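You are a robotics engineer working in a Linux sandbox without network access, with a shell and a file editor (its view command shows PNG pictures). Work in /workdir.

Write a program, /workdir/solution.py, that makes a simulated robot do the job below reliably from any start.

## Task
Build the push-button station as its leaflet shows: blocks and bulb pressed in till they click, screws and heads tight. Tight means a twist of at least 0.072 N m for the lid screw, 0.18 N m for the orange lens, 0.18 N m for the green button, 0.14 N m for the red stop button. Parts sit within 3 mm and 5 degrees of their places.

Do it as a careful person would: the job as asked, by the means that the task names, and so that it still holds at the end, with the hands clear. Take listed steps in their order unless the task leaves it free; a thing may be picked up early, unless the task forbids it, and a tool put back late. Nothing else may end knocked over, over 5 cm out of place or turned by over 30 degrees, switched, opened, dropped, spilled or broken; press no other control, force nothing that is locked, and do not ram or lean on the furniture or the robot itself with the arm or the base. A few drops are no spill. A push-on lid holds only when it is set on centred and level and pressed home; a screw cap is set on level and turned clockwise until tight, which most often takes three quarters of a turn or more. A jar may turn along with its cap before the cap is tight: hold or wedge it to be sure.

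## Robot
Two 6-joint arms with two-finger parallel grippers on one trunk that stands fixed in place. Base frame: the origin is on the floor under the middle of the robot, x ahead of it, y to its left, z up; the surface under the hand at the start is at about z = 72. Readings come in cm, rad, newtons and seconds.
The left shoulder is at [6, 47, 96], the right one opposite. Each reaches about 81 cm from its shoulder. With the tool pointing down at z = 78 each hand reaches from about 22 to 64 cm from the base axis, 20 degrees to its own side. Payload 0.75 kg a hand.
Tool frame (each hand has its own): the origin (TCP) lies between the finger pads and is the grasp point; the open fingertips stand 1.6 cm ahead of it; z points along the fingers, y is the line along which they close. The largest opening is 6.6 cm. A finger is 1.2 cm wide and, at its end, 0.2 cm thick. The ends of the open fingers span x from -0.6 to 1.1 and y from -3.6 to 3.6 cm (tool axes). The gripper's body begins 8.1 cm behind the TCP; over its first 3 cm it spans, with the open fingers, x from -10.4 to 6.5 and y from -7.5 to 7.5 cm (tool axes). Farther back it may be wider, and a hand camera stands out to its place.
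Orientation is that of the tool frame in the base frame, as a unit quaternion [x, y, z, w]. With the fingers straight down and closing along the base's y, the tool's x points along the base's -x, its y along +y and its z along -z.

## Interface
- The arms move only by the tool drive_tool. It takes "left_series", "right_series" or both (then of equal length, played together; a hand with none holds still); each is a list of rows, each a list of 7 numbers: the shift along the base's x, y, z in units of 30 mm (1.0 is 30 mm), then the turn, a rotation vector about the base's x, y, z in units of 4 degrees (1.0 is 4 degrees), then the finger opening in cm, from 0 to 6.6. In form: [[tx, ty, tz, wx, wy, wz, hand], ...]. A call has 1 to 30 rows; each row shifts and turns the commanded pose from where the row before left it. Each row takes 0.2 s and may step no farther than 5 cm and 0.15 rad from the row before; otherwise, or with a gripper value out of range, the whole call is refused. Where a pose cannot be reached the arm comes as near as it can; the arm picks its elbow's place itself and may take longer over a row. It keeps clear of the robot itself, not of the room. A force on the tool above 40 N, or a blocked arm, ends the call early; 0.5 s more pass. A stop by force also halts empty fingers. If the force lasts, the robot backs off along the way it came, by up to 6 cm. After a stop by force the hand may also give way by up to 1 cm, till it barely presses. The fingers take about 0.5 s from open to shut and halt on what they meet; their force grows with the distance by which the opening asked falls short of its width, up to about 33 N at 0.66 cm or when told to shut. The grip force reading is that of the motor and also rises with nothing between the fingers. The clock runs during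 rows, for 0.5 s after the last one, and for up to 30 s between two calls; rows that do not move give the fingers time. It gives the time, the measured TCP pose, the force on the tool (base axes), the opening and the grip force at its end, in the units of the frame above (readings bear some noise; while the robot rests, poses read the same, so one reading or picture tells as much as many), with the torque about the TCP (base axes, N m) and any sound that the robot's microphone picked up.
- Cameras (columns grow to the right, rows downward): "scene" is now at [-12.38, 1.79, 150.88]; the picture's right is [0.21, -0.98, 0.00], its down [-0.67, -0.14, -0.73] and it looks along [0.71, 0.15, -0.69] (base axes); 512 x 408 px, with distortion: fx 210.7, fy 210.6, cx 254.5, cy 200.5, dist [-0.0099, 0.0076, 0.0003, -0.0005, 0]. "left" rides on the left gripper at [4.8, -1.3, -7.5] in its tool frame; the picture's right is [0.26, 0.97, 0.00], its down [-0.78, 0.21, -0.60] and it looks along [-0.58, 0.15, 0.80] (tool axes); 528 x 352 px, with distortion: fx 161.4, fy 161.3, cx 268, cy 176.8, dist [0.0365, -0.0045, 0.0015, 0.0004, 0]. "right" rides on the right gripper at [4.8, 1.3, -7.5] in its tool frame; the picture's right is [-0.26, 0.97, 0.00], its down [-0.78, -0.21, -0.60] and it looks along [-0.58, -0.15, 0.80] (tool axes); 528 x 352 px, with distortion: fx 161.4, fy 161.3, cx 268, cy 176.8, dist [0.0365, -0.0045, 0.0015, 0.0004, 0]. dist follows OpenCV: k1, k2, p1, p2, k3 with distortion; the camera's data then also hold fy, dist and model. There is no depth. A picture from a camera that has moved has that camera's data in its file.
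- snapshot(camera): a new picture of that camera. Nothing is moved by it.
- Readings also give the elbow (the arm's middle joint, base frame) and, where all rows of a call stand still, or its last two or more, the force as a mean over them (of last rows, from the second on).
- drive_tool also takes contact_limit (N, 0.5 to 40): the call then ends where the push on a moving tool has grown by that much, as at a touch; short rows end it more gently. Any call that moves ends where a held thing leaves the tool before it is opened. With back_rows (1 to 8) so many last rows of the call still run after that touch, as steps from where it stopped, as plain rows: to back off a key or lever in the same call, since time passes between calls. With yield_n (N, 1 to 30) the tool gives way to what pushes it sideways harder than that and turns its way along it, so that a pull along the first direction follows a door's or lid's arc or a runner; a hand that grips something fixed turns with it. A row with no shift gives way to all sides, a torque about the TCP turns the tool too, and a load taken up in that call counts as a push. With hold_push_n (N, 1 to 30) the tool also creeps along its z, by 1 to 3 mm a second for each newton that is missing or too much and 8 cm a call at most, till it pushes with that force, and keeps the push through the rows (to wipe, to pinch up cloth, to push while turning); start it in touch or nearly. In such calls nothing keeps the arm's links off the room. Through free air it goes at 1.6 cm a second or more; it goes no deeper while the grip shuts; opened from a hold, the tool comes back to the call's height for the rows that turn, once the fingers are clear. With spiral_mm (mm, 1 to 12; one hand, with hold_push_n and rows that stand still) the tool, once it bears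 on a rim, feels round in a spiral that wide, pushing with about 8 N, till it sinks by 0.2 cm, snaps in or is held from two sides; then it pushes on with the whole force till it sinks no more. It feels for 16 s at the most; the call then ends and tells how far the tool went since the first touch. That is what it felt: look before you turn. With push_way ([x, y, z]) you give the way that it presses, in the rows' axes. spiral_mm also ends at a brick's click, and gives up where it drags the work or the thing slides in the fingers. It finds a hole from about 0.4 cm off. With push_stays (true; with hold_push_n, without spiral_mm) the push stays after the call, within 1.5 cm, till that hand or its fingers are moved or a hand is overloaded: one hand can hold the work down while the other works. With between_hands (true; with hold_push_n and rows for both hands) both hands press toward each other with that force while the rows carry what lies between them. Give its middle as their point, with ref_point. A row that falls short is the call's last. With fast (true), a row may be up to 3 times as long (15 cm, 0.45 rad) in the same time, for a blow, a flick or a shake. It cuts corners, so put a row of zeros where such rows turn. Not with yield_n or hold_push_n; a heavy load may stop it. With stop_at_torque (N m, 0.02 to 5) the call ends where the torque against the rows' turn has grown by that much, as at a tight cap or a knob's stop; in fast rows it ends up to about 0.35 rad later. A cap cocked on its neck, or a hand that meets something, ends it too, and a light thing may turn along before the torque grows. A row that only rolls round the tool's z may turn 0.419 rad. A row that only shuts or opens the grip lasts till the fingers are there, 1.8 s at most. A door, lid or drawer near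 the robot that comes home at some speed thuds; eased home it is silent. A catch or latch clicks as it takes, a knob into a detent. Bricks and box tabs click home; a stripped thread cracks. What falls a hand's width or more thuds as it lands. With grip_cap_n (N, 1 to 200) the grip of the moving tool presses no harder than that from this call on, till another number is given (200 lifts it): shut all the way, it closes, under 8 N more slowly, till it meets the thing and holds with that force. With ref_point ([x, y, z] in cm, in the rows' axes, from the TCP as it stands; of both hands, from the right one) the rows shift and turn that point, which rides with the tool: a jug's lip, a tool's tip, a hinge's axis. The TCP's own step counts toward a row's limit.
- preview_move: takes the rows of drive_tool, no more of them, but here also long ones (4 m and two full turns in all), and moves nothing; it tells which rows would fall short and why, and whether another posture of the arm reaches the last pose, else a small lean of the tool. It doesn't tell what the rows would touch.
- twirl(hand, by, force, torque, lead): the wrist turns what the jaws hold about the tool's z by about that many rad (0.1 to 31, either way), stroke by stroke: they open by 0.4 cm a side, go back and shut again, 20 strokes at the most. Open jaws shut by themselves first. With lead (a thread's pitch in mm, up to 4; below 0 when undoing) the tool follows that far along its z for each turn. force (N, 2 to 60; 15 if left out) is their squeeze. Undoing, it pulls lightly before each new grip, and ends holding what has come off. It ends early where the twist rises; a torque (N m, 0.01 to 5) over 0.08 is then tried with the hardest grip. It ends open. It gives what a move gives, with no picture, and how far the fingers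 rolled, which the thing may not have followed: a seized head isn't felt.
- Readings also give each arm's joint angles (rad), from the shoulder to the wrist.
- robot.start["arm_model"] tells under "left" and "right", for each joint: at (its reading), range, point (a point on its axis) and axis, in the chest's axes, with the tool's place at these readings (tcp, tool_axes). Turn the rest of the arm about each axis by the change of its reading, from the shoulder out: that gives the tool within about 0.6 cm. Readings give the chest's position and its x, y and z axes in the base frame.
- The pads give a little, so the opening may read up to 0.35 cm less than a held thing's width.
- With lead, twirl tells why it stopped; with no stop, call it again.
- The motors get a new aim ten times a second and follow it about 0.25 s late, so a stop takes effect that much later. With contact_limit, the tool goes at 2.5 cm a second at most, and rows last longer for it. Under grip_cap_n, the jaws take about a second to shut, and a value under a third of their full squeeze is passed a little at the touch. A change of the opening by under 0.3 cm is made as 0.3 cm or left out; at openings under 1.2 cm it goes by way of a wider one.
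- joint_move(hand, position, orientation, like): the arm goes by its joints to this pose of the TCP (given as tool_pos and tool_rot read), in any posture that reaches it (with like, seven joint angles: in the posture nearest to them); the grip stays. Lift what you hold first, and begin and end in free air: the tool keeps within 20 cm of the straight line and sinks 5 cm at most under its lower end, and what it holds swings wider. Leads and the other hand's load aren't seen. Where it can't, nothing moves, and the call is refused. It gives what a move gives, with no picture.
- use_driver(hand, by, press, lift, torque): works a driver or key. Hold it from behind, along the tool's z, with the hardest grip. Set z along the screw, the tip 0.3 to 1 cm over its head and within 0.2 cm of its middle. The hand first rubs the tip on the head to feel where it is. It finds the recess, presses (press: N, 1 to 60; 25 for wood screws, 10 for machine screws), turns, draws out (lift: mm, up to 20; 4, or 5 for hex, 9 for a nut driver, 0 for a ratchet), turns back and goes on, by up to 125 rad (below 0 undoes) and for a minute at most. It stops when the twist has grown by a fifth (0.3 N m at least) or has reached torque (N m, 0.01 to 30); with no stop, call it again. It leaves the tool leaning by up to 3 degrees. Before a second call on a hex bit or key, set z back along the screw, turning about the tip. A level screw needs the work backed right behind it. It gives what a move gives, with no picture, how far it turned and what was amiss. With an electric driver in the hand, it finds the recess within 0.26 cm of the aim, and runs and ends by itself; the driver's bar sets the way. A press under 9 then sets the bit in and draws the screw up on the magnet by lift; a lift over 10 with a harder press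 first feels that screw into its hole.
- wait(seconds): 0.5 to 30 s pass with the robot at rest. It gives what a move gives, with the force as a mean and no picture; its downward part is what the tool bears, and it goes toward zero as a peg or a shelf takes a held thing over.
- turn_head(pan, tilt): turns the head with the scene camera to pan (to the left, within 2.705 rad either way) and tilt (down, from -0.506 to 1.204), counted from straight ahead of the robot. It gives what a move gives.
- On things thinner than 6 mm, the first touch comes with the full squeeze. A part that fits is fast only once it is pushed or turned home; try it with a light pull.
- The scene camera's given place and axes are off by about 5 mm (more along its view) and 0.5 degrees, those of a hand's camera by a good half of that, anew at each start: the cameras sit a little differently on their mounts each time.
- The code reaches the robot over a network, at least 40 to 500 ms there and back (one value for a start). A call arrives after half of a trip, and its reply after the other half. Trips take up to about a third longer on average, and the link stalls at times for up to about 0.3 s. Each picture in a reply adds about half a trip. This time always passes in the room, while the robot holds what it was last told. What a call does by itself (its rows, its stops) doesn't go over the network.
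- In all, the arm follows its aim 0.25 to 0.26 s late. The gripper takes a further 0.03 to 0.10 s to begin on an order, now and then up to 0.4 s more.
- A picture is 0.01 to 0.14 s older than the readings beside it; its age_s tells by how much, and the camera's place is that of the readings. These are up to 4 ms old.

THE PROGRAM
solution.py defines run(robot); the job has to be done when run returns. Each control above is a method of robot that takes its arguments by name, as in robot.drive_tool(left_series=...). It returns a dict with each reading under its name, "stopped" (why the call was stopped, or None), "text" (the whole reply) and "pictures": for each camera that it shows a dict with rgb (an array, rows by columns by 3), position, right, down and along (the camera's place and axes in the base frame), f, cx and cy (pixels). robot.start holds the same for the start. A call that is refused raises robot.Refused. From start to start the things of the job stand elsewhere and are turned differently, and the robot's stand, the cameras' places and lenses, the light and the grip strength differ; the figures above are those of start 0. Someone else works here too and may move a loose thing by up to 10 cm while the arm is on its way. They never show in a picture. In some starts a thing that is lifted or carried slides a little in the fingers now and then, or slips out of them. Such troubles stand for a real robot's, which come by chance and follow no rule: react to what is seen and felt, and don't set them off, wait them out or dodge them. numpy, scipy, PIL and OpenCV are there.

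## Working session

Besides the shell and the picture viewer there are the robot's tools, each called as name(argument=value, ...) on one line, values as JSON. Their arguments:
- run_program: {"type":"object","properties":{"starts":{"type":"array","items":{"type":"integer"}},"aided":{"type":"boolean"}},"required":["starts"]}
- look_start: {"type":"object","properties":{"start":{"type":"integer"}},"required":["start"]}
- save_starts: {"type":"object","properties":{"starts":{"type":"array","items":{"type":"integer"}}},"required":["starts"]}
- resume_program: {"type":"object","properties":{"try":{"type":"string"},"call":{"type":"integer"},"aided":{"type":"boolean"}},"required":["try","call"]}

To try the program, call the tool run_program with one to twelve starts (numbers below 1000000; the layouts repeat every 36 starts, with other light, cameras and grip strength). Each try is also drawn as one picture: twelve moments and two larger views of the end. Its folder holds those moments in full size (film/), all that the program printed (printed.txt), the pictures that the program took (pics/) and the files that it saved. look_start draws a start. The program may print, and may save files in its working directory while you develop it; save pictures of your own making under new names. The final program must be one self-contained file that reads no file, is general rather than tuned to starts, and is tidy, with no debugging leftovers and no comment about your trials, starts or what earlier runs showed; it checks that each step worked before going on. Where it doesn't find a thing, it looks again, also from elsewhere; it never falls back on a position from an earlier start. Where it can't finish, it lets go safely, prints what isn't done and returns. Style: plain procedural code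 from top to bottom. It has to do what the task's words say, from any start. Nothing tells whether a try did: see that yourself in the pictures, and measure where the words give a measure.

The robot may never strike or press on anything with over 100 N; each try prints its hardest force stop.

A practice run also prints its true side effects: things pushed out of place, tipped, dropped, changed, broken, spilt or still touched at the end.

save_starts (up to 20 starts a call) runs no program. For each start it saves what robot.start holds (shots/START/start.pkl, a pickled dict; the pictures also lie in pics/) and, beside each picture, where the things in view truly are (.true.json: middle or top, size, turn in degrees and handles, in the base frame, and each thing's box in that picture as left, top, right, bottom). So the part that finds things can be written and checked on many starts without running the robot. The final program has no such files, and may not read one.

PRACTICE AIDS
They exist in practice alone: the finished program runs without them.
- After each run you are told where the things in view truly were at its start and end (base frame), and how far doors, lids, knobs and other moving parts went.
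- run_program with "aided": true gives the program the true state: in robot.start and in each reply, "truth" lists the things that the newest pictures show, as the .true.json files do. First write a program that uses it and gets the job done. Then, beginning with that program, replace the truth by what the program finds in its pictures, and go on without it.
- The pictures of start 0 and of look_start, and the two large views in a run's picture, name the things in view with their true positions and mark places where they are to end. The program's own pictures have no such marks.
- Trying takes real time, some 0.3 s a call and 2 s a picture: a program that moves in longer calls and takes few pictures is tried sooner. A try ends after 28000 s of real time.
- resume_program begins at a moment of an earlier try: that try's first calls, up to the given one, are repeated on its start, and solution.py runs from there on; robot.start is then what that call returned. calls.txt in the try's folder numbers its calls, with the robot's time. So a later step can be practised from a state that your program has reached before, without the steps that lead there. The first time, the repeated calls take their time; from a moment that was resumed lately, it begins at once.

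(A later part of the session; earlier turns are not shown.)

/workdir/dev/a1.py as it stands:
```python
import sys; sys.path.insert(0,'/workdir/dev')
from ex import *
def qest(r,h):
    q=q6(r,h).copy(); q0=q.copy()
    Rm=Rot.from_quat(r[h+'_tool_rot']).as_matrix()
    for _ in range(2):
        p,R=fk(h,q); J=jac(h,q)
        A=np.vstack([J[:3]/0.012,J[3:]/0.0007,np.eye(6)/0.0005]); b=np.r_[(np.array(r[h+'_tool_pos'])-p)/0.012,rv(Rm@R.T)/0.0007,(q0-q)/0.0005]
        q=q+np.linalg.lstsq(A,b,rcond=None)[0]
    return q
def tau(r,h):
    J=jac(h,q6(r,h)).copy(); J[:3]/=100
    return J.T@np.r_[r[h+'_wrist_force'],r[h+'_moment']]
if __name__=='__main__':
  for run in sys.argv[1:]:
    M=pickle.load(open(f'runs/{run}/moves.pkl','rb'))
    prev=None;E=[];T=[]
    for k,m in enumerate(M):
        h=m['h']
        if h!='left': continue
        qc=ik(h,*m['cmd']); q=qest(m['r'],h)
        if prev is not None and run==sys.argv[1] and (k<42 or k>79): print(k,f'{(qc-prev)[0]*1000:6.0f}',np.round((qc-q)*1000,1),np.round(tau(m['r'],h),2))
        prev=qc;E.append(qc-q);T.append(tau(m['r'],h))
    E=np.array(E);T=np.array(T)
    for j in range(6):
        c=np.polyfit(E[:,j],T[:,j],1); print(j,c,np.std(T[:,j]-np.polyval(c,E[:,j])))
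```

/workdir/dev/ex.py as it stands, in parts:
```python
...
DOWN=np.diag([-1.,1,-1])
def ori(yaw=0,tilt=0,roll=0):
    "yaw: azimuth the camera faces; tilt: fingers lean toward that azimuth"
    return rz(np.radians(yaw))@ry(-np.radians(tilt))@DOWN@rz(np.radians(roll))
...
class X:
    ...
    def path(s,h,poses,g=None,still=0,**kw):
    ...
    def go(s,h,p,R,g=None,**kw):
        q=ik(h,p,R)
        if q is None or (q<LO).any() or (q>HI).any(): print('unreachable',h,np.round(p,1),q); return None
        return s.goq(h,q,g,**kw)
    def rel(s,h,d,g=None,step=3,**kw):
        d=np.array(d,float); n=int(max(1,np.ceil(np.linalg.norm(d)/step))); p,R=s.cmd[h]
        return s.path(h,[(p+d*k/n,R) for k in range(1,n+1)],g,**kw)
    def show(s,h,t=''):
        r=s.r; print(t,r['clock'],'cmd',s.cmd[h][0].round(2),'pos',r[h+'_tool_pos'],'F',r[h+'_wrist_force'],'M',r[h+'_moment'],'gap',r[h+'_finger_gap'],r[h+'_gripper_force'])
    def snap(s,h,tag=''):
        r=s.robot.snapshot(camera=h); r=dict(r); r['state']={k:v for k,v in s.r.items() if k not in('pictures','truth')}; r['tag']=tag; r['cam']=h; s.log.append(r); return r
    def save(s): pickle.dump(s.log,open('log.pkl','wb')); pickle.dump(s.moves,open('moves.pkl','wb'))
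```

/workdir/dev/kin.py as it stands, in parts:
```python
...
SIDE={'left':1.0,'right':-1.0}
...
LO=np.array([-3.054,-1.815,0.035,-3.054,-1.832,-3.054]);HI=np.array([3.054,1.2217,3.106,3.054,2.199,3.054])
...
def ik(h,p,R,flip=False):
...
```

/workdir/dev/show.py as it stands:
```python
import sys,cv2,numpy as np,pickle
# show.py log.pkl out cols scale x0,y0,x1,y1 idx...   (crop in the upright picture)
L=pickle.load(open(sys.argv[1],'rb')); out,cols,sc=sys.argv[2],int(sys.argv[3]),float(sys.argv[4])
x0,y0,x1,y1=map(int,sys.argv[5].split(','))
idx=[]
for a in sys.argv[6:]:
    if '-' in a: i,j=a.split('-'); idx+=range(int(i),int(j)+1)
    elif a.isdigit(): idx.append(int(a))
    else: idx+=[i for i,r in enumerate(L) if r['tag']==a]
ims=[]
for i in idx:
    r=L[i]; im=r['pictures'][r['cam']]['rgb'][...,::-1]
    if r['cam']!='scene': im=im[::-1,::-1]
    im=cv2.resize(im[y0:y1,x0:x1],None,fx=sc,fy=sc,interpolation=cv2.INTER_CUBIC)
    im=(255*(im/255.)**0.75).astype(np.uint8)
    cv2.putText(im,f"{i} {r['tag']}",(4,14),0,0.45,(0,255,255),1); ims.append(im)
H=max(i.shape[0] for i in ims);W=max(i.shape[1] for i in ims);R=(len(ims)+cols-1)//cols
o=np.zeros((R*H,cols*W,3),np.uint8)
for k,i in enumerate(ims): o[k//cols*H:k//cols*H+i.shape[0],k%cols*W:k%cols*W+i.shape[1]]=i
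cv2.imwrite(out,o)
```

View /workdir/v/a.png

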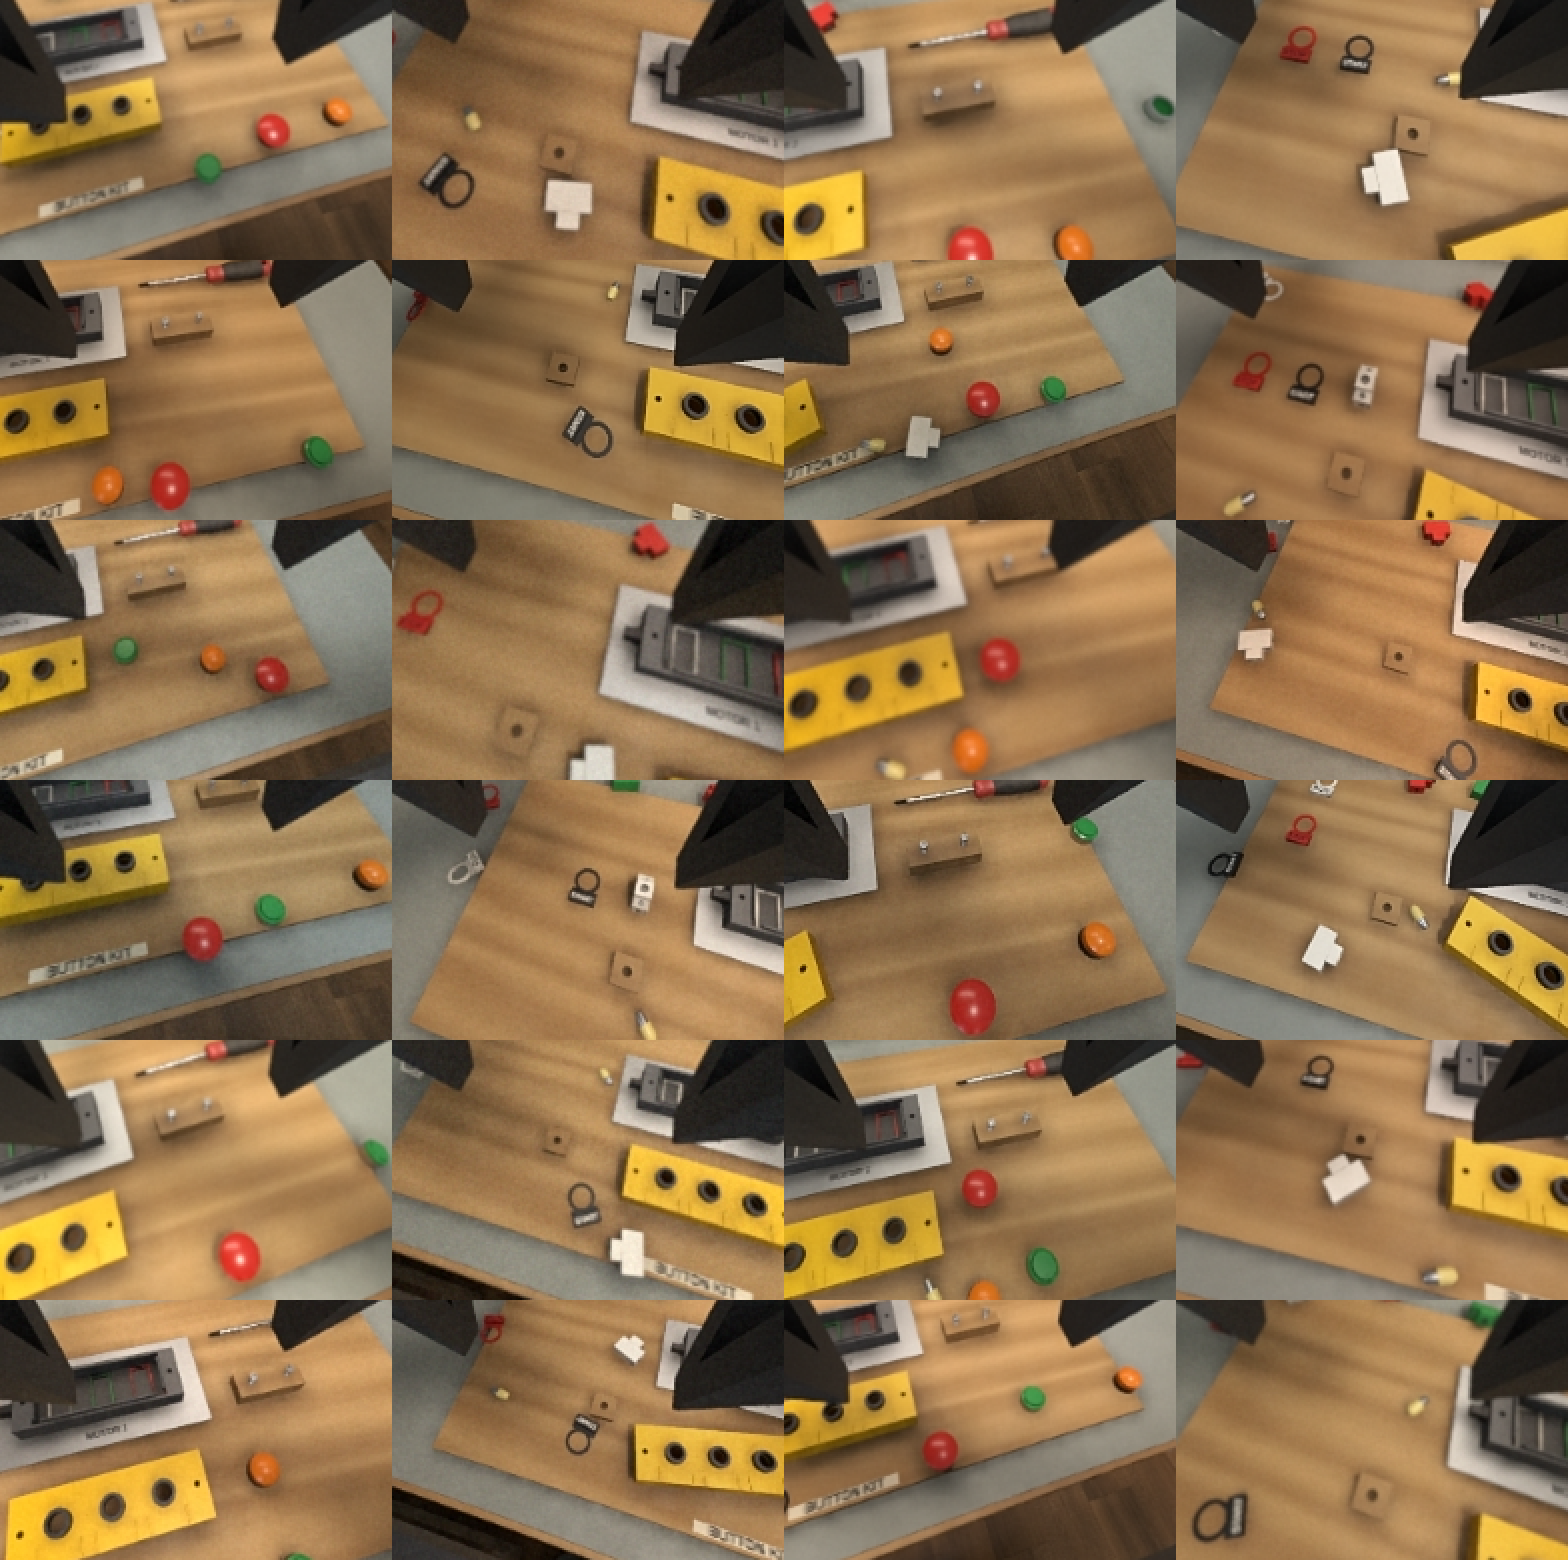

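```bash
cd /workdir; cat > solution.py <<'E'
import sys; sys.path.insert(0,'/workdir/dev')
from ex import *
def run(robot):
    t0=time.time()
    x=X(robot)
    for h in SIDE: x.cmd[h]=(x.cmd[h][0],DOWN)
    rng=np.random.default_rng(0)
    c=np.array([t for t in robot.start['truth'] if t['name']=='station case'][0]['centre'])
    x.go('right',[35,-35,100],ori())
    for h in SIDE:
        s=SIDE[h]
        x.go(h,[33,22*s,92],ori(-70*s,-35))
        for g in (6.6,5,3.5,2,1,0,6.6):
            x.path(h,[],g=g,still=4); x.snap(h,'finger'); x.show(h)
        n=0
        while n<26:
            p=np.array([c[0]+rng.uniform(-16,2),c[1]+s*rng.uniform(-5,14),rng.uniform(81,92) if n%3 else rng.uniform(92,104)])
            R=ori(-55*s+rng.uniform(-60,60),rng.uniform(-25,40),rng.uniform(-170,170) if n%2 else rng.uniform(-60,60))
            q=ik(h,p,R)
            if q is None or (q<LO+.1).any() or (q>HI-.1).any() or q[2]<0.5 or q[4]<0.3: continue
            if (R@[-0.58,0,0.8])[2]>-0.55: continue
            x.go(h,p,R,still=2); x.snap(h,'cal'); n+=1
        x.go(h,[35,35*s,100],ori())
    x.snap('scene','scene')
    # look at the left gripper with the right camera
    x.go('right',[38,-16,104],ori(90,50))
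    for yaw in (0,45,90,-45,-90,-135,-180):
        x.go('left',[38,6,92],ori(yaw,0),still=2); x.snap('right','grip'); x.snap('scene','grips')
    x.go('left',[38,6,92],ori(-90,0),g=0,still=2); x.snap('right','grip')
    x.go('right',[35,-35,100],ori())
    h='left'
    x.go(h,[c[0]+4.2,c[1]+10,82],ori(-45,15),g=0)
    x.rel(h,[0,0,-6]); x.show(h)
    for i in range(9):
        x.rel(h,[0,0,-1]); x.show(h); x.snap(h,'press')
    x.rel(h,[0,0,15]); x.show(h)
    x.save(); print('real',t0,time.time()-t0)
E
```

```text
(no output)
```

run_program(starts=[20,13,10,3], aided=true)

```text
start 20: the program ran to its end; ended at 353 s after 186 calls; force stops 2, the hardest at 44 N; side effects: none; picture: runs/007_start20/film.png
truly, at the start (base frame, cm): station lid middle [33.8, 0.0, 74.8], turned -90.0 degrees; white legend plate middle [54.7, 40.2, 72.4], turned -5.0 degrees; black legend plate middle [29.9, 27.9, 73.3], turned 55.0 degrees; red legend plate middle [44.1, 39.4, 72.4], turned 118.0 degrees; white lamp block middle [28.7, 20.6, 73.8], turned -67.0 degrees; green switch block middle [51.8, 15.0, 73.8], turned -155.0 degrees; red switch block middle [56.8, 13.5, 73.8], turned 0.0 degrees; pilot bulb middle [32.1, 34.0, 73.5], turned 3.0 degrees; lid screw middle [42.3, -16.8, 74.9], turned -90.0 degrees; lid screw middle [42.3, -21.2, 74.9], turned -90.0 degrees; orange lens middle [33.6, -14.9, 74.2], turned -8.0 degrees; green button middle [25.2, -14.9, 73.8], turned -178.0 degrees; red stop button middle [26.2, 9.0, 74.3], turned -151.0 degrees; station case middle [45.3, 0.0, 74.8], turned -90.0 degrees; button kit board middle [41.3, 0.0, 73.6], turned -90.0 degrees; red screwdriver middle [50.3, -24.5, 74.4], turned 90.0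 degrees
truly, at the end (base frame, cm): station lid middle [33.8, 0.0, 74.8], turned -90.0 degrees; white legend plate middle [54.7, 40.2, 72.4], turned -5.0 degrees; black legend plate middle [29.9, 27.9, 73.3], turned 55.0 degrees; red legend plate middle [44.1, 39.4, 72.4], turned 118.0 degrees; white lamp block middle [28.7, 20.6, 73.8], turned -67.0 degrees; green switch block middle [51.8, 15.0, 73.8], turned -155.0 degrees; red switch block middle [56.9, 13.5, 73.8], turned -1.0 degrees; pilot bulb middle [32.1, 33.9, 73.5], turned -84.0 degrees; lid screw middle [42.3, -16.8, 74.9], turned -90.0 degrees; lid screw middle [42.3, -21.2, 74.9], turned -90.0 degrees; orange lens middle [33.6, -14.9, 74.2], turned -8.0 degrees; green button middle [25.2, -14.9, 73.8], turned -178.0 degrees; red stop button middle [26.2, 9.0, 74.3], turned -151.0 degrees; station case middle [45.3, 0.0, 74.8], turned -90.0 degrees; button kit board middle [41.3, 0.0, 73.6], turned -90.0 degrees; button station leaflet middle [74.9, 5.7, 85.3], turned -92.0 degrees
 pos [32.79, -22.25, 92.49] F [-0.9, -1.8, -0.3] M [0.02, -0.06, 0.0] gap 0.99 0.0
 180.6 cmd [ 33. -22.  92.] pos [32.87, -22.31, 92.5] F [-0.7, -1.1, 0.1] M [0.01, 0.01, -0.04] gap 0.0 25.0
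 183.2 cmd [ 33. -22.  92.] pos [32.89, -22.31, 92.5] F [-1.7, -1.4, 0.1] M [0.04, 0.0, -0.05] gap 6.58 0.1
 335.6 cmd [49.5 10.  76. ] pos [49.42, 10.12, 76.4] F [0.2, -0.1, 0.8] M [0.05, 0.02, 0.02] gap 0.0 26.3
 336.7 cmd [49.5 10.  75. ] pos [49.39, 10.17, 75.35] F [-0.9, 0.8, 2.0] M [0.07, 0.06, -0.02] gap 0.0 25.9
 338.4 cmd [49.5 10.  74. ] pos [49.42, 10.17, 75.33] F [-8.4, 7.4, 17.1] M [0.24, 0.26, 0.01] gap 0.0 26.1
 340.0 cmd [49.5 10.  73. ] pos [49.5, 10.09, 75.32] F [-14.7, 13.9, 28.2] M [0.42, 0.41, -0.03] gap 0.0 26.1
NOTE ['stops so far: 1, the hardest at 44 N', 'stopped in row 1 (left hand): the force on the tool passed its limit at 44 N (the readings are from after the stop); the commanded pose is now the measured one']
STOP stopped in row 1 (left hand): the force on the tool passed its limit at 44 N (the readings are from after the stop); the commanded pose is now the measured one
 341.9 cmd [49.5 10.  72. ] pos [49.63, 9.81, 75.37] F [1.1, 0.0, 1.3] M [-0.05, 0.0, 0.0] gap 0.0 0.0
NOTE ['stops so far: 1, the hardest at 44 N']
 343.5 cmd [49.5 10.  71. ] pos [49.72, 9.78, 75.37] F [-3.9, 3.1, 6.4] M [0.08, 0.11, 0.03] gap 0.0 0.2
NOTE ['stops so far: 1, the hardest at 44 N']
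 345.2 cmd [49.5 10.  70. ] pos [49.78, 9.73, 75.36] F [-11.6, 9.8, 20.7] M [0.28, 0.32, -0.03] gap 0.0 0.1
NOTE ['stops so far: 1, the hardest at 44 N']
 346.8 cmd [49.5 10.  69. ] pos [50.05, 9.53, 75.35] F [-14.8, 13.3, 29.2] M [0.37, 0.44, -0.04] gap 0.02 0.5
NOTE ['stops so far: 2, the hardest at 44 N', 'stopped in row 1 (left hand): the force on the tool passed its limit at 41 N (the readings are from after the stop); the commanded pose is now the measured one']
STOP stopped in row 1 (left hand): the force on the tool passed its limit at 41 N (the readings are from after the stop); the commanded pose is now the measured one
 348.6 cmd [49.5 10.  68. ] pos [50.27, 9.35, 75.38] F [-0.1, -0.6, 2.9] M [-0.01, -0.01, 0.0] gap 0.02 0.8
NOTE ['stops so far: 2, the hardest at 44 N']
 350.2 cmd [49.5 10.  67. ] pos [50.32, 9.32, 75.38] F [-5.1, 4.8, 7.9] M [0.1, 0.1, -0.01] gap 0.0 0.5
NOTE ['stops so far: 2, the hardest at 44 N']
 352.7 cmd [49.5 10.  82. ] pos [50.12, 9.37, 87.97] F [-0.7, -0.6, -1.1] M [-0.04, -0.02, 0.02] gap 0.0 0.1
real 1798956262.1232185 240.34075284004211

start 13: the program ran to its end; ended at 325 s after 186 calls; force stops 1, the hardest at 46 N; side effects: none; picture: runs/007_start13/film.png
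truly, at the start (base frame, cm): station lid middle [36.2, 5.2, 74.8], turned -55.0 degrees; white legend plate middle [45.3, 44.5, 72.9], turned 53.0 degrees; black legend plate middle [47.6, 29.0, 73.3], turned -90.0 degrees; red legend plate middle [56.5, 46.8, 72.4], turned -62.0 degrees; white lamp block middle [48.3, 22.5, 74.5], turned -90.0 degrees; green switch block middle [64.2, 28.1, 73.4], turned 0.0 degrees; red switch block middle [64.9, 15.3, 73.3], turned -23.0 degrees; pilot bulb middle [36.5, 19.9, 73.5], turned -45.0 degrees; lid screw middle [47.3, -11.8, 74.9], turned -90.0 degrees; orange lens middle [33.1, -21.1, 74.2], turned -82.0 degrees; green button middle [37.6, -10.3, 73.8], turned -33.0 degrees; red stop button middle [33.9, -30.8, 74.3], turned -67.0 degrees; station case middle [50.3, 5.0, 74.8], turned -90.0 degrees; button kit board middle [46.3, 5.0, 73.6], turned -90.0 degrees; red screwdriver middle [55.3, -19.5, 74.4], turned 90.0 degrees
truly, at the end (base frame, cm): station lid middle [36.2, 5.2, 74.8], turned -55.0 degrees; white legend plate middle [45.3, 44.5, 72.9], turned 53.0 degrees; black legend plate middle [47.6, 29.0, 73.3], turned -90.0 degrees; red legend plate middle [56.5, 46.8, 72.4], turned -62.0 degrees; white lamp block middle [48.3, 22.5, 74.5], turned -90.0 degrees; green switch block middle [64.3, 28.1, 73.4], turned 0.0 degrees; red switch block middle [64.9, 15.3, 73.3], turned -23.0 degrees; orange lens middle [33.1, -21.1, 74.2], turned -82.0 degrees; green button middle [37.6, -10.3, 73.8], turned -33.0 degrees; red stop button middle [33.9, -30.8, 74.3], turned -67.0 degrees; station case middle [50.3, 5.0, 74.8], turned -90.0 degrees; button kit board middle [46.3, 5.0, 73.6], turned -90.0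 degrees; button station leaflet middle [80.6, 11.2, 85.3], turned -91.0 degrees; red screwdriver middle [55.3, -19.5, 74.4], turned 90.0 degrees
 gap 6.6 0.0
 158.4 cmd [ 33. -22.  92.] pos [32.92, -22.39, 92.48] F [-0.7, -2.4, -0.2] M [0.04, 0.01, -0.01] gap 5.0 0.0
 160.5 cmd [ 33. -22.  92.] pos [32.9, -22.37, 92.48] F [-1.7, -2.8, -0.1] M [0.02, -0.05, -0.02] gap 3.5 0.0
 162.7 cmd [ 33. -22.  92.] pos [32.9, -22.36, 92.48] F [-1.8, -3.1, -0.6] M [-0.06, 0.01, 0.01] gap 2.0 0.1
 164.7 cmd [ 33. -22.  92.] pos [32.89, -22.34, 92.48] F [-1.9, -2.9, 0.6] M [-0.04, 0.04, 0.01] gap 1.0 0.0
 166.8 cmd [ 33. -22.  92.] pos [32.91, -22.36, 92.49] F [-1.7, -1.8, 0.7] M [0.06, 0.02, 0.02] gap 0.0 25.4
 169.2 cmd [ 33. -22.  92.] pos [32.91, -22.34, 92.49] F [-2.3, -2.1, 0.6] M [-0.02, -0.02, 0.02] gap 6.6 0.2
 310.8 cmd [54.5 15.  76. ] pos [54.39, 15.04, 76.11] F [-0.2, 0.2, 0.9] M [0.04, 0.03, 0.01] gap 0.0 23.1
 311.8 cmd [54.5 15.  75. ] pos [54.41, 15.04, 75.61] F [-3.2, 2.3, 6.6] M [0.13, 0.15, 0.05] gap 0.0 22.7
 313.2 cmd [54.5 15.  74. ] pos [54.5, 14.96, 75.58] F [-8.5, 5.6, 18.3] M [0.23, 0.26, 0.04] gap 0.0 23.5
 314.6 cmd [54.5 15.  73. ] pos [54.74, 14.82, 75.58] F [-13.2, 9.2, 25.8] M [0.34, 0.38, 0.03] gap 0.0 22.9
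 315.9 cmd [54.5 15.  72. ] pos [55.0, 14.64, 75.59] F [-15.0, 10.1, 32.0] M [0.39, 0.48, 0.02] gap 0.0 23.7
NOTE ['stops so far: 1, the hardest at 46 N', 'stopped in row 1 (left hand): the force on the tool passed its limit at 46 N (the readings are from after the stop); the commanded pose is now the measured one']
STOP stopped in row 1 (left hand): the force on the tool passed its limit at 46 N (the readings are from after the stop); the commanded pose is now the measured one
 317.4 cmd [54.5 15.  71. ] pos [55.3, 14.42, 75.7] F [1.3, 0.1, 1.1] M [0.02, -0.06, 0.01] gap 0.0 0.6
NOTE ['stops so far: 1, the hardest at 46 N']
 318.8 cmd [54.5 15.  70. ] pos [55.45, 14.32, 75.7] F [-0.3, 0.3, 3.7] M [0.06, 0.06, -0.01] gap 0.0 0.1
NOTE ['stops so far: 1, the hardest at 46 N']
 320.2 cmd [54.5 15.  69. ] pos [55.58, 14.24, 75.67] F [-8.4, 5.0, 16.5] M [0.21, 0.23, 0.04] gap 0.0 0.1
NOTE ['stops so far: 1, the hardest at 46 N']
 321.6 cmd [54.5 15.  68. ] pos [55.87, 14.07, 75.67] F [-12.2, 8.3, 23.4] M [0.32, 0.33, 0.06] gap 0.0 0.0
NOTE ['stops so far: 1, the hardest at 46 N']
 323.0 cmd [54.5 15.  67. ] pos [56.28, 13.81, 75.65] F [-15.4, 10.5, 30.3] M [0.31, 0.46, -0.05] gap 0.03 1.0
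NOTE ['stops so far: 1, the hardest at 46 N']
 325.1 cmd [54.5 15.  82. ] pos [55.04, 14.6, 85.05] F [-0.1, 0.4, -1.1] M [-0.02, -0.01, -0.01] gap 0.0 0.0
real 1798956262.6266952 223.9319577217102

start 10: the program ran to its end; ended at 369 s after 184 calls; force stops 1, the hardest at 45 N; side effects: none; picture: runs/007_start10/film.png
truly, at the start (base frame, cm): station lid middle [33.8, -5.0, 74.8], turned -90.0 degrees; white legend plate middle [44.2, 37.5, 72.4], turned -13.0 degrees; black legend plate middle [31.5, 24.1, 73.3], turned -19.0 degrees; red legend plate middle [52.9, 33.7, 72.4], turned -101.0 degrees; white lamp block middle [34.7, 9.3, 73.8], turned -83.0 degrees; green switch block middle [59.5, 13.8, 72.9], turned 87.0 degrees; red switch block middle [54.1, 16.7, 73.8], turned -55.0 degrees; pilot bulb middle [27.5, -6.6, 73.5], turned -33.0 degrees; lid screw middle [42.3, -21.8, 74.9], turned -90.0 degrees; lid screw middle [42.3, -26.2, 74.9], turned -90.0 degrees; orange lens middle [27.0, -13.4, 74.2], turned -86.0 degrees; green button middle [25.4, -38.7, 73.8], turned -125.0 degrees; red stop button middle [33.1, -18.0, 74.3], turned 84.0 degrees; button kit board middle [41.3, -5.0, 73.6], turned -90.0 degrees; station case middle [45.3, -5.0, 74.8], turned -90.0 degrees; red screwdriver middle [50.3, -29.5, 74.4], turned 90.0 degrees
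truly, at the end (base frame, cm): station lid middle [33.8, -5.0, 74.8], turned -90.0 degrees; white legend plate middle [44.2, 37.5, 72.4], turned -13.0 degrees; black legend plate middle [31.5, 24.0, 73.3], turned -19.0 degrees; red legend plate middle [52.9, 33.7, 72.4], turned -101.0 degrees; white lamp block middle [34.7, 9.3, 73.8], turned -83.0 degrees; green switch block middle [59.5, 13.8, 72.9], turned 37.0 degrees; red switch block middle [54.1, 16.7, 73.8], turned -55.0 degrees; pilot bulb middle [27.5, -6.6, 73.5], turned -33.0 degrees; lid screw middle [42.3, -21.8, 74.9], turned -90.0 degrees; lid screw middle [42.3, -26.2, 74.9], turned -90.0 degrees; orange lens middle [27.0, -13.4, 74.2], turned -86.0 degrees; green button middle [25.4, -38.7, 73.8], turned -125.0 degrees; red stop button middle [33.1, -18.0, 74.3], turned 83.0 degrees; station case middle [45.3, -5.0, 74.8], turned -90.0 degrees; button kit board middle [41.3, -5.0, 73.6], turned -90.0 degrees; button station leaflet middle [75.4, -4.2, 85.3], turned -85.0 degrees
 gap 6.6 0.1
 167.6 cmd [ 33. -22.  92.] pos [32.88, -22.21, 92.27] F [-2.1, -2.3, 0.4] M [0.05, -0.08, -0.04] gap 4.99 0.1
 170.0 cmd [ 33. -22.  92.] pos [32.92, -22.21, 92.25] F [-0.4, -0.2, 0.3] M [-0.02, 0.03, -0.04] gap 3.5 0.0
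 172.6 cmd [ 33. -22.  92.] pos [32.92, -22.21, 92.25] F [0.0, -0.2, 0.2] M [-0.03, 0.02, -0.04] gap 2.0 0.1
 175.1 cmd [ 33. -22.  92.] pos [32.91, -22.25, 92.28] F [-1.0, -2.3, -0.3] M [0.02, -0.03, -0.02] gap 0.99 0.0
 177.8 cmd [ 33. -22.  92.] pos [32.91, -22.25, 92.28] F [-1.1, -1.6, -0.5] M [-0.03, -0.02, -0.02] gap 0.0 26.2
 180.6 cmd [ 33. -22.  92.] pos [32.97, -22.22, 92.24] F [-0.6, -0.9, 0.6] M [-0.03, 0.06, -0.04] gap 6.6 0.1
 350.2 cmd [49.5  5.  76. ] pos [49.14, 5.08, 76.28] F [0.8, -0.4, 0.0] M [0.04, 0.02, -0.02] gap 0.0 24.5
 351.4 cmd [49.5  5.  75. ] pos [49.12, 5.08, 75.52] F [-2.2, 2.4, 6.3] M [0.14, 0.06, -0.05] gap 0.0 24.4
 353.3 cmd [49.5  5.  74. ] pos [49.24, 4.96, 75.52] F [-6.0, 6.0, 15.4] M [0.25, 0.21, -0.04] gap 0.0 24.2
 355.1 cmd [49.5  5.  73. ] pos [49.34, 4.87, 75.53] F [-11.4, 12.5, 25.4] M [0.35, 0.31, -0.05] gap 0.0 23.9
 357.0 cmd [49.5  5.  72. ] pos [49.59, 4.61, 75.5] F [-15.2, 14.5, 32.1] M [0.48, 0.4, 0.0] gap 0.0 24.6
NOTE ['stops so far: 1, the hardest at 45 N', 'stopped in row 1 (left hand): the force on the tool passed its limit at 45 N (the readings are from after the stop); the commanded pose is now the measured one']
STOP stopped in row 1 (left hand): the force on the tool passed its limit at 45 N (the readings are from after the stop); the commanded pose is now the measured one
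 359.1 cmd [49.5  5.  71. ] pos [49.6, 4.23, 75.57] F [0.2, 0.4, 1.7] M [-0.03, -0.04, 0.01] gap 0.0 0.1
NOTE ['stops so far: 1, the hardest at 45 N']
 360.9 cmd [49.5  5.  70. ] pos [49.62, 4.2, 75.57] F [-5.6, 4.8, 6.7] M [0.13, 0.09, 0.0] gap 0.0 0.1
NOTE ['stops so far: 1, the hardest at 45 N']
 362.8 cmd [49.5  5.  69. ] pos [49.82, 3.99, 75.58] F [-8.5, 8.7, 15.9] M [0.29, 0.23, 0.04] gap 0.0 0.0
NOTE ['stops so far: 1, the hardest at 45 N']
 364.6 cmd [49.5  5.  68. ] pos [50.08, 3.74, 75.58] F [-10.9, 11.1, 23.3] M [0.35, 0.28, 0.04] gap 0.0 0.1
NOTE ['stops so far: 1, the hardest at 45 N']
 366.5 cmd [49.5  5.  67. ] pos [50.35, 3.47, 75.58] F [-13.2, 13.6, 29.1] M [0.4, 0.36, 0.01] gap 0.0 0.1
NOTE ['stops so far: 1, the hardest at 45 N']
 369.2 cmd [49.5  5.  82. ] pos [49.52, 4.35, 84.94] F [-0.6, 0.9, -1.4] M [-0.02, -0.04, -0.01] gap 0.0 0.1
real 1798956262.822053 251.28913235664368

start 3: the program ran to its end; ended at 290 s after 186 calls; force stops 1, the hardest at 42 N; side effects: none; picture: runs/007_start3/film.png
truly, at the start (base frame, cm): station lid middle [34.1, 10.1, 74.8], turned -64.0 degrees; white legend plate middle [48.9, 44.6, 72.4], turned -4.0 degrees; black legend plate middle [47.6, 29.0, 73.3], turned -90.0 degrees; red legend plate middle [47.6, 35.5, 73.3], turned -90.0 degrees; white lamp block middle [36.2, 24.6, 73.8], turned -65.0 degrees; green switch block middle [58.8, 10.0, 73.8], turned 33.0 degrees; red switch block middle [59.8, 16.6, 73.8], turned 81.0 degrees; pilot bulb middle [46.4, 19.4, 73.5], turned 88.0 degrees; lid screw middle [47.3, -11.8, 74.9], turned -90.0 degrees; lid screw middle [47.3, -16.2, 74.9], turned -90.0 degrees; orange lens middle [33.1, -20.5, 74.2], turned -170.0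 degrees; green button middle [29.1, -6.8, 73.5], turned -95.0 degrees; red stop button middle [30.5, -14.3, 74.3], turned 127.0 degrees; button kit board middle [46.3, 5.0, 73.6], turned -90.0 degrees; station case middle [50.3, 5.0, 74.8], turned -90.0 degrees; red screwdriver middle [55.3, -19.5, 74.4], turned 90.0 degrees
truly, at the end (base frame, cm): station lid middle [34.1, 10.1, 74.8], turned -64.0 degrees; white legend plate middle [48.9, 44.6, 72.4], turned -4.0 degrees; black legend plate middle [47.6, 29.0, 73.3], turned -90.0 degrees; red legend plate middle [47.6, 35.5, 73.3], turned -90.0 degrees; white lamp block middle [36.2, 24.6, 73.8], turned -66.0 degrees; green switch block middle [58.8, 10.0, 73.8], turned 34.0 degrees; red switch block middle [59.8, 16.6, 73.8], turned 83.0 degrees; lid screw middle [47.3, -11.8, 74.9], turned -90.0 degrees; orange lens middle [33.1, -20.5, 74.2], turned -170.0 degrees; green button middle [29.1, -6.8, 73.5], turned -95.0 degrees; red stop button middle [30.5, -14.3, 74.3], turned 127.0 degrees; station case middle [50.0, 5.1, 74.8], turned -88.0 degrees; button kit board middle [46.3, 5.0, 73.6], turned -90.0 degrees; button station leaflet middle [79.1, 9.7, 85.3], turned -80.0 degrees; red screwdriver middle [55.3, -19.5, 74.4], turned 90.0 degrees
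2] gap 6.6 0.0
 143.5 cmd [ 33. -22.  92.] pos [32.84, -22.21, 92.43] F [-1.8, -0.9, 0.4] M [0.05, 0.01, -0.01] gap 5.0 0.2
 145.3 cmd [ 33. -22.  92.] pos [32.86, -22.19, 92.41] F [-0.6, -0.8, -0.3] M [-0.03, 0.03, 0.0] gap 3.5 0.0
 147.1 cmd [ 33. -22.  92.] pos [32.88, -22.16, 92.39] F [-0.5, -0.8, 0.2] M [-0.01, 0.01, -0.03] gap 2.0 0.1
 148.9 cmd [ 33. -22.  92.] pos [32.86, -22.21, 92.41] F [-1.8, -1.5, -0.4] M [0.05, -0.05, -0.04] gap 1.0 0.2
 150.5 cmd [ 33. -22.  92.] pos [32.93, -22.18, 92.33] F [-0.9, -0.8, 0.6] M [-0.04, 0.02, -0.04] gap 0.0 24.6
 152.5 cmd [ 33. -22.  92.] pos [32.81, -22.16, 92.35] F [-0.9, -0.9, 0.4] M [0.0, 0.01, 0.0] gap 6.6 0.0
 278.4 cmd [54.5 15.  76. ] pos [54.37, 15.14, 76.22] F [-0.8, -0.5, 0.6] M [0.0, 0.02, -0.01] gap 0.0 21.3
 279.3 cmd [54.5 15.  75. ] pos [54.35, 15.13, 75.37] F [-2.5, 2.0, 6.8] M [0.08, 0.09, 0.01] gap 0.0 20.9
 280.2 cmd [54.5 15.  74. ] pos [54.46, 15.04, 75.36] F [-8.3, 5.4, 16.3] M [0.18, 0.26, 0.0] gap 0.0 21.5
 281.3 cmd [54.5 15.  73. ] pos [54.76, 14.84, 75.36] F [-12.0, 7.1, 23.2] M [0.23, 0.37, -0.01] gap 0.0 21.2
 282.2 cmd [54.5 15.  72. ] pos [55.12, 14.59, 75.35] F [-15.2, 10.0, 31.6] M [0.34, 0.47, 0.0] gap 0.0 21.4
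NOTE ['stops so far: 1, the hardest at 42 N', 'stopped in row 1 (left hand): the force on the tool passed its limit at 42 N (the readings are from after the stop); the commanded pose is now the measured one']
STOP stopped in row 1 (left hand): the force on the tool passed its limit at 42 N (the readings are from after the stop); the commanded pose is now the measured one
 283.5 cmd [54.5 15.  71. ] pos [55.65, 14.57, 75.43] F [3.1, -2.3, 2.5] M [0.03, 0.04, 0.0] gap 0.0 0.1
NOTE ['stops so far: 1, the hardest at 42 N']
 284.5 cmd [54.5 15.  70. ] pos [55.8, 14.48, 75.43] F [-2.6, 1.3, 8.5] M [0.09, 0.14, -0.02] gap 0.01 0.1
NOTE ['stops so far: 1, the hardest at 42 N']
 285.7 cmd [54.5 15.  69. ] pos [56.0, 14.34, 75.42] F [-8.7, 6.4, 15.6] M [0.09, 0.16, 0.01] gap 0.02 1.0
NOTE ['stops so far: 1, the hardest at 42 N']
 286.7 cmd [54.5 15.  68. ] pos [56.48, 14.2, 74.78] F [-1.3, 2.1, 12.8] M [0.05, 0.13, 0.02] gap 0.0 0.0
NOTE ['stops so far: 1, the hardest at 42 N']
 287.7 cmd [54.5 15.  67. ] pos [56.69, 14.07, 74.72] F [-7.1, 5.1, 22.4] M [0.17, 0.26, 0.02] gap 0.01 0.7
NOTE ['stops so far: 1, the hardest at 42 N']
 289.5 cmd [54.5 15.  82. ] pos [55.37, 14.78, 84.96] F [-0.7, -0.6, -1.8] M [-0.05, 0.02, 0.01] gap 0.0 0.1
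real 1798956262.680256 206.35566353797913
```

```bash
cd /workdir; cat > dev/a2.py <<'E'
from a1 import *
for run in ['007_start20','007_start13','007_start10']:
    M=pickle.load(open(f'/workdir/runs/{run}/moves.pkl','rb'))
    for m in M[-12:-5]:
        h='left'
        if m['r']['stopped']: break
        qc=ik(h,*m['cmd']); q=qest(m['r'],h)
        print(np.round((qc-q)*1000,1),np.round(tau(m['r'],h),2))
    print(q)
    for h in SIDE:
        E=np.array([ik(h,*m['cmd'])-qest(m['r'],h) for m in M[:-12] if m['h']==h])
        print(h,np.round(E.mean(0)*1000,1),np.round(E.std(0)*1000,1))
        E=np.array([m['cmd'][0]-m['r'][h+'_tool_pos'] for m in M[:-12] if m['h']==h]);print(E.mean(0),E.std(0))
E
python3 dev/a2.py; python3 dev/show.py runs/007_start13/log.pkl v/a.png 3 1 0,0,528,352 0 2 4 5 grip
```

```text
[  0.7   0.4  16.1   1.9 -34.4  12.2] [ 0.04 -0.89 -0.43 -0.05  0.01 -0.09]
[  1.    3.   13.    0.4 -33.6   4.3] [-0.05 -0.45 -0.27 -0.02 -0.03  0.01]
[  1.1   5.3   5.9   1.1 -26.9   3.6] [ 0.   -0.8  -0.08 -0.02  0.23 -0.02]
[  1.3  25.5   3.    1.5 -42.5   2.7] [-0.13 -7.07 -0.84 -0.01  1.69  0.01]
[  1.4  45.    0.8   2.2 -54.7   1.3] [ -0.6  -11.33  -0.8   -0.18   3.08  -0.03]
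[ 0.695  0.871  1.267  0.033  0.752 -0.114]
left [  2.4 -14.   10.    1.1 -22.6   1.7] [ 5.  13.6 12.5  5.8  7.2  8.9]
[ 0.064 -0.26   0.409] [0.204 0.205 0.537]
right [  0.6 -10.5  17.8  -0.6 -34.7   8.4] [ 4.5 14.5 12.8  8.9  6.5 13. ]
[ 0.14   0.191 -0.011] [0.196 0.228 0.548]
[ -0.1   0.2   8.2  -2.  -22.7  10.2] [ 0.27 -0.26  0.2   0.05  0.25 -0.03]
[ -0.6  -3.8  14.9   2.5 -27.6   0.8] [-0.04 -0.42 -0.14 -0.01  0.06  0.01]
[ -0.1   6.7  13.1   2.4 -35.2   0.9] [-0.14 -2.83 -0.49  0.01  0.64  0.05]
[ -0.4  25.5  10.6   3.4 -45.9  -1.1] [-0.03 -8.21 -1.81  0.07  1.43  0.04]
[ -0.1  43.7   9.5   2.5 -50.1  -2.2] [ -0.26 -11.3   -2.04   0.01   2.28   0.04]
[  0.2  63.1   5.2   1.4 -50.5  -0.4] [ -0.11 -14.46  -3.24   0.09   2.38   0.04]
[ 0.563  0.909  1.185  0.084  0.777 -0.278]
left [  0.1 -14.9  16.5  -1.  -27.8   2.1] [ 4.1 13.8 13.5  6.1  7.5  8.7]
[ 0.132 -0.105  0.273] [0.183 0.213 0.526]
right [  1.6 -12.6   9.8  -0.1 -27.4   8.2] [ 3.9 15.  13.2  7.9  6.4 11. ]
[0.163 0.299 0.411] [0.191 0.224 0.754]
[ -3.   -1.5  -2.    1.2 -35.2   9. ] [-0.18  0.62  1.12 -0.12  0.75 -0.06]
[ -3.5   3.    7.4   1.4 -31.3   7.8] [-0.14 -0.13 -0.23 -0.06 -0.12 -0.02]
[ -3.7   9.1   4.5   1.6 -33.9   7.6] [-0.06 -2.98 -0.82 -0.1   0.47 -0.06]
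[ -3.8  28.2   0.9   1.6 -40.4   7.7] [-0.03 -7.24 -1.89 -0.06  1.2  -0.05]
[ -3.7  47.6  -3.2   1.8 -49.    7.6] [ -0.56 -11.42  -2.27  -0.2    2.44  -0.06]
[ -3.8  62.6  -0.4   1.4 -53.3   7.1] [  0.12 -14.63  -3.11  -0.02   2.94  -0.02]
[ 0.77   0.989  1.022  0.006  0.86  -0.03 ]
left [ -0.4 -15.3  19.7  -0.5 -29.5   4.3] [ 4.7 14.7 13.7  6.6  7.1 11.3]
[ 0.086 -0.105  0.231] [0.185 0.272 0.507]
right [  0.4 -13.9  14.3  -0.5 -26.    7. ] [ 5.5 13.   7.7 12.   4.  15.1]
[0.061 0.117 0.238] [0.173 0.235 0.575]
```

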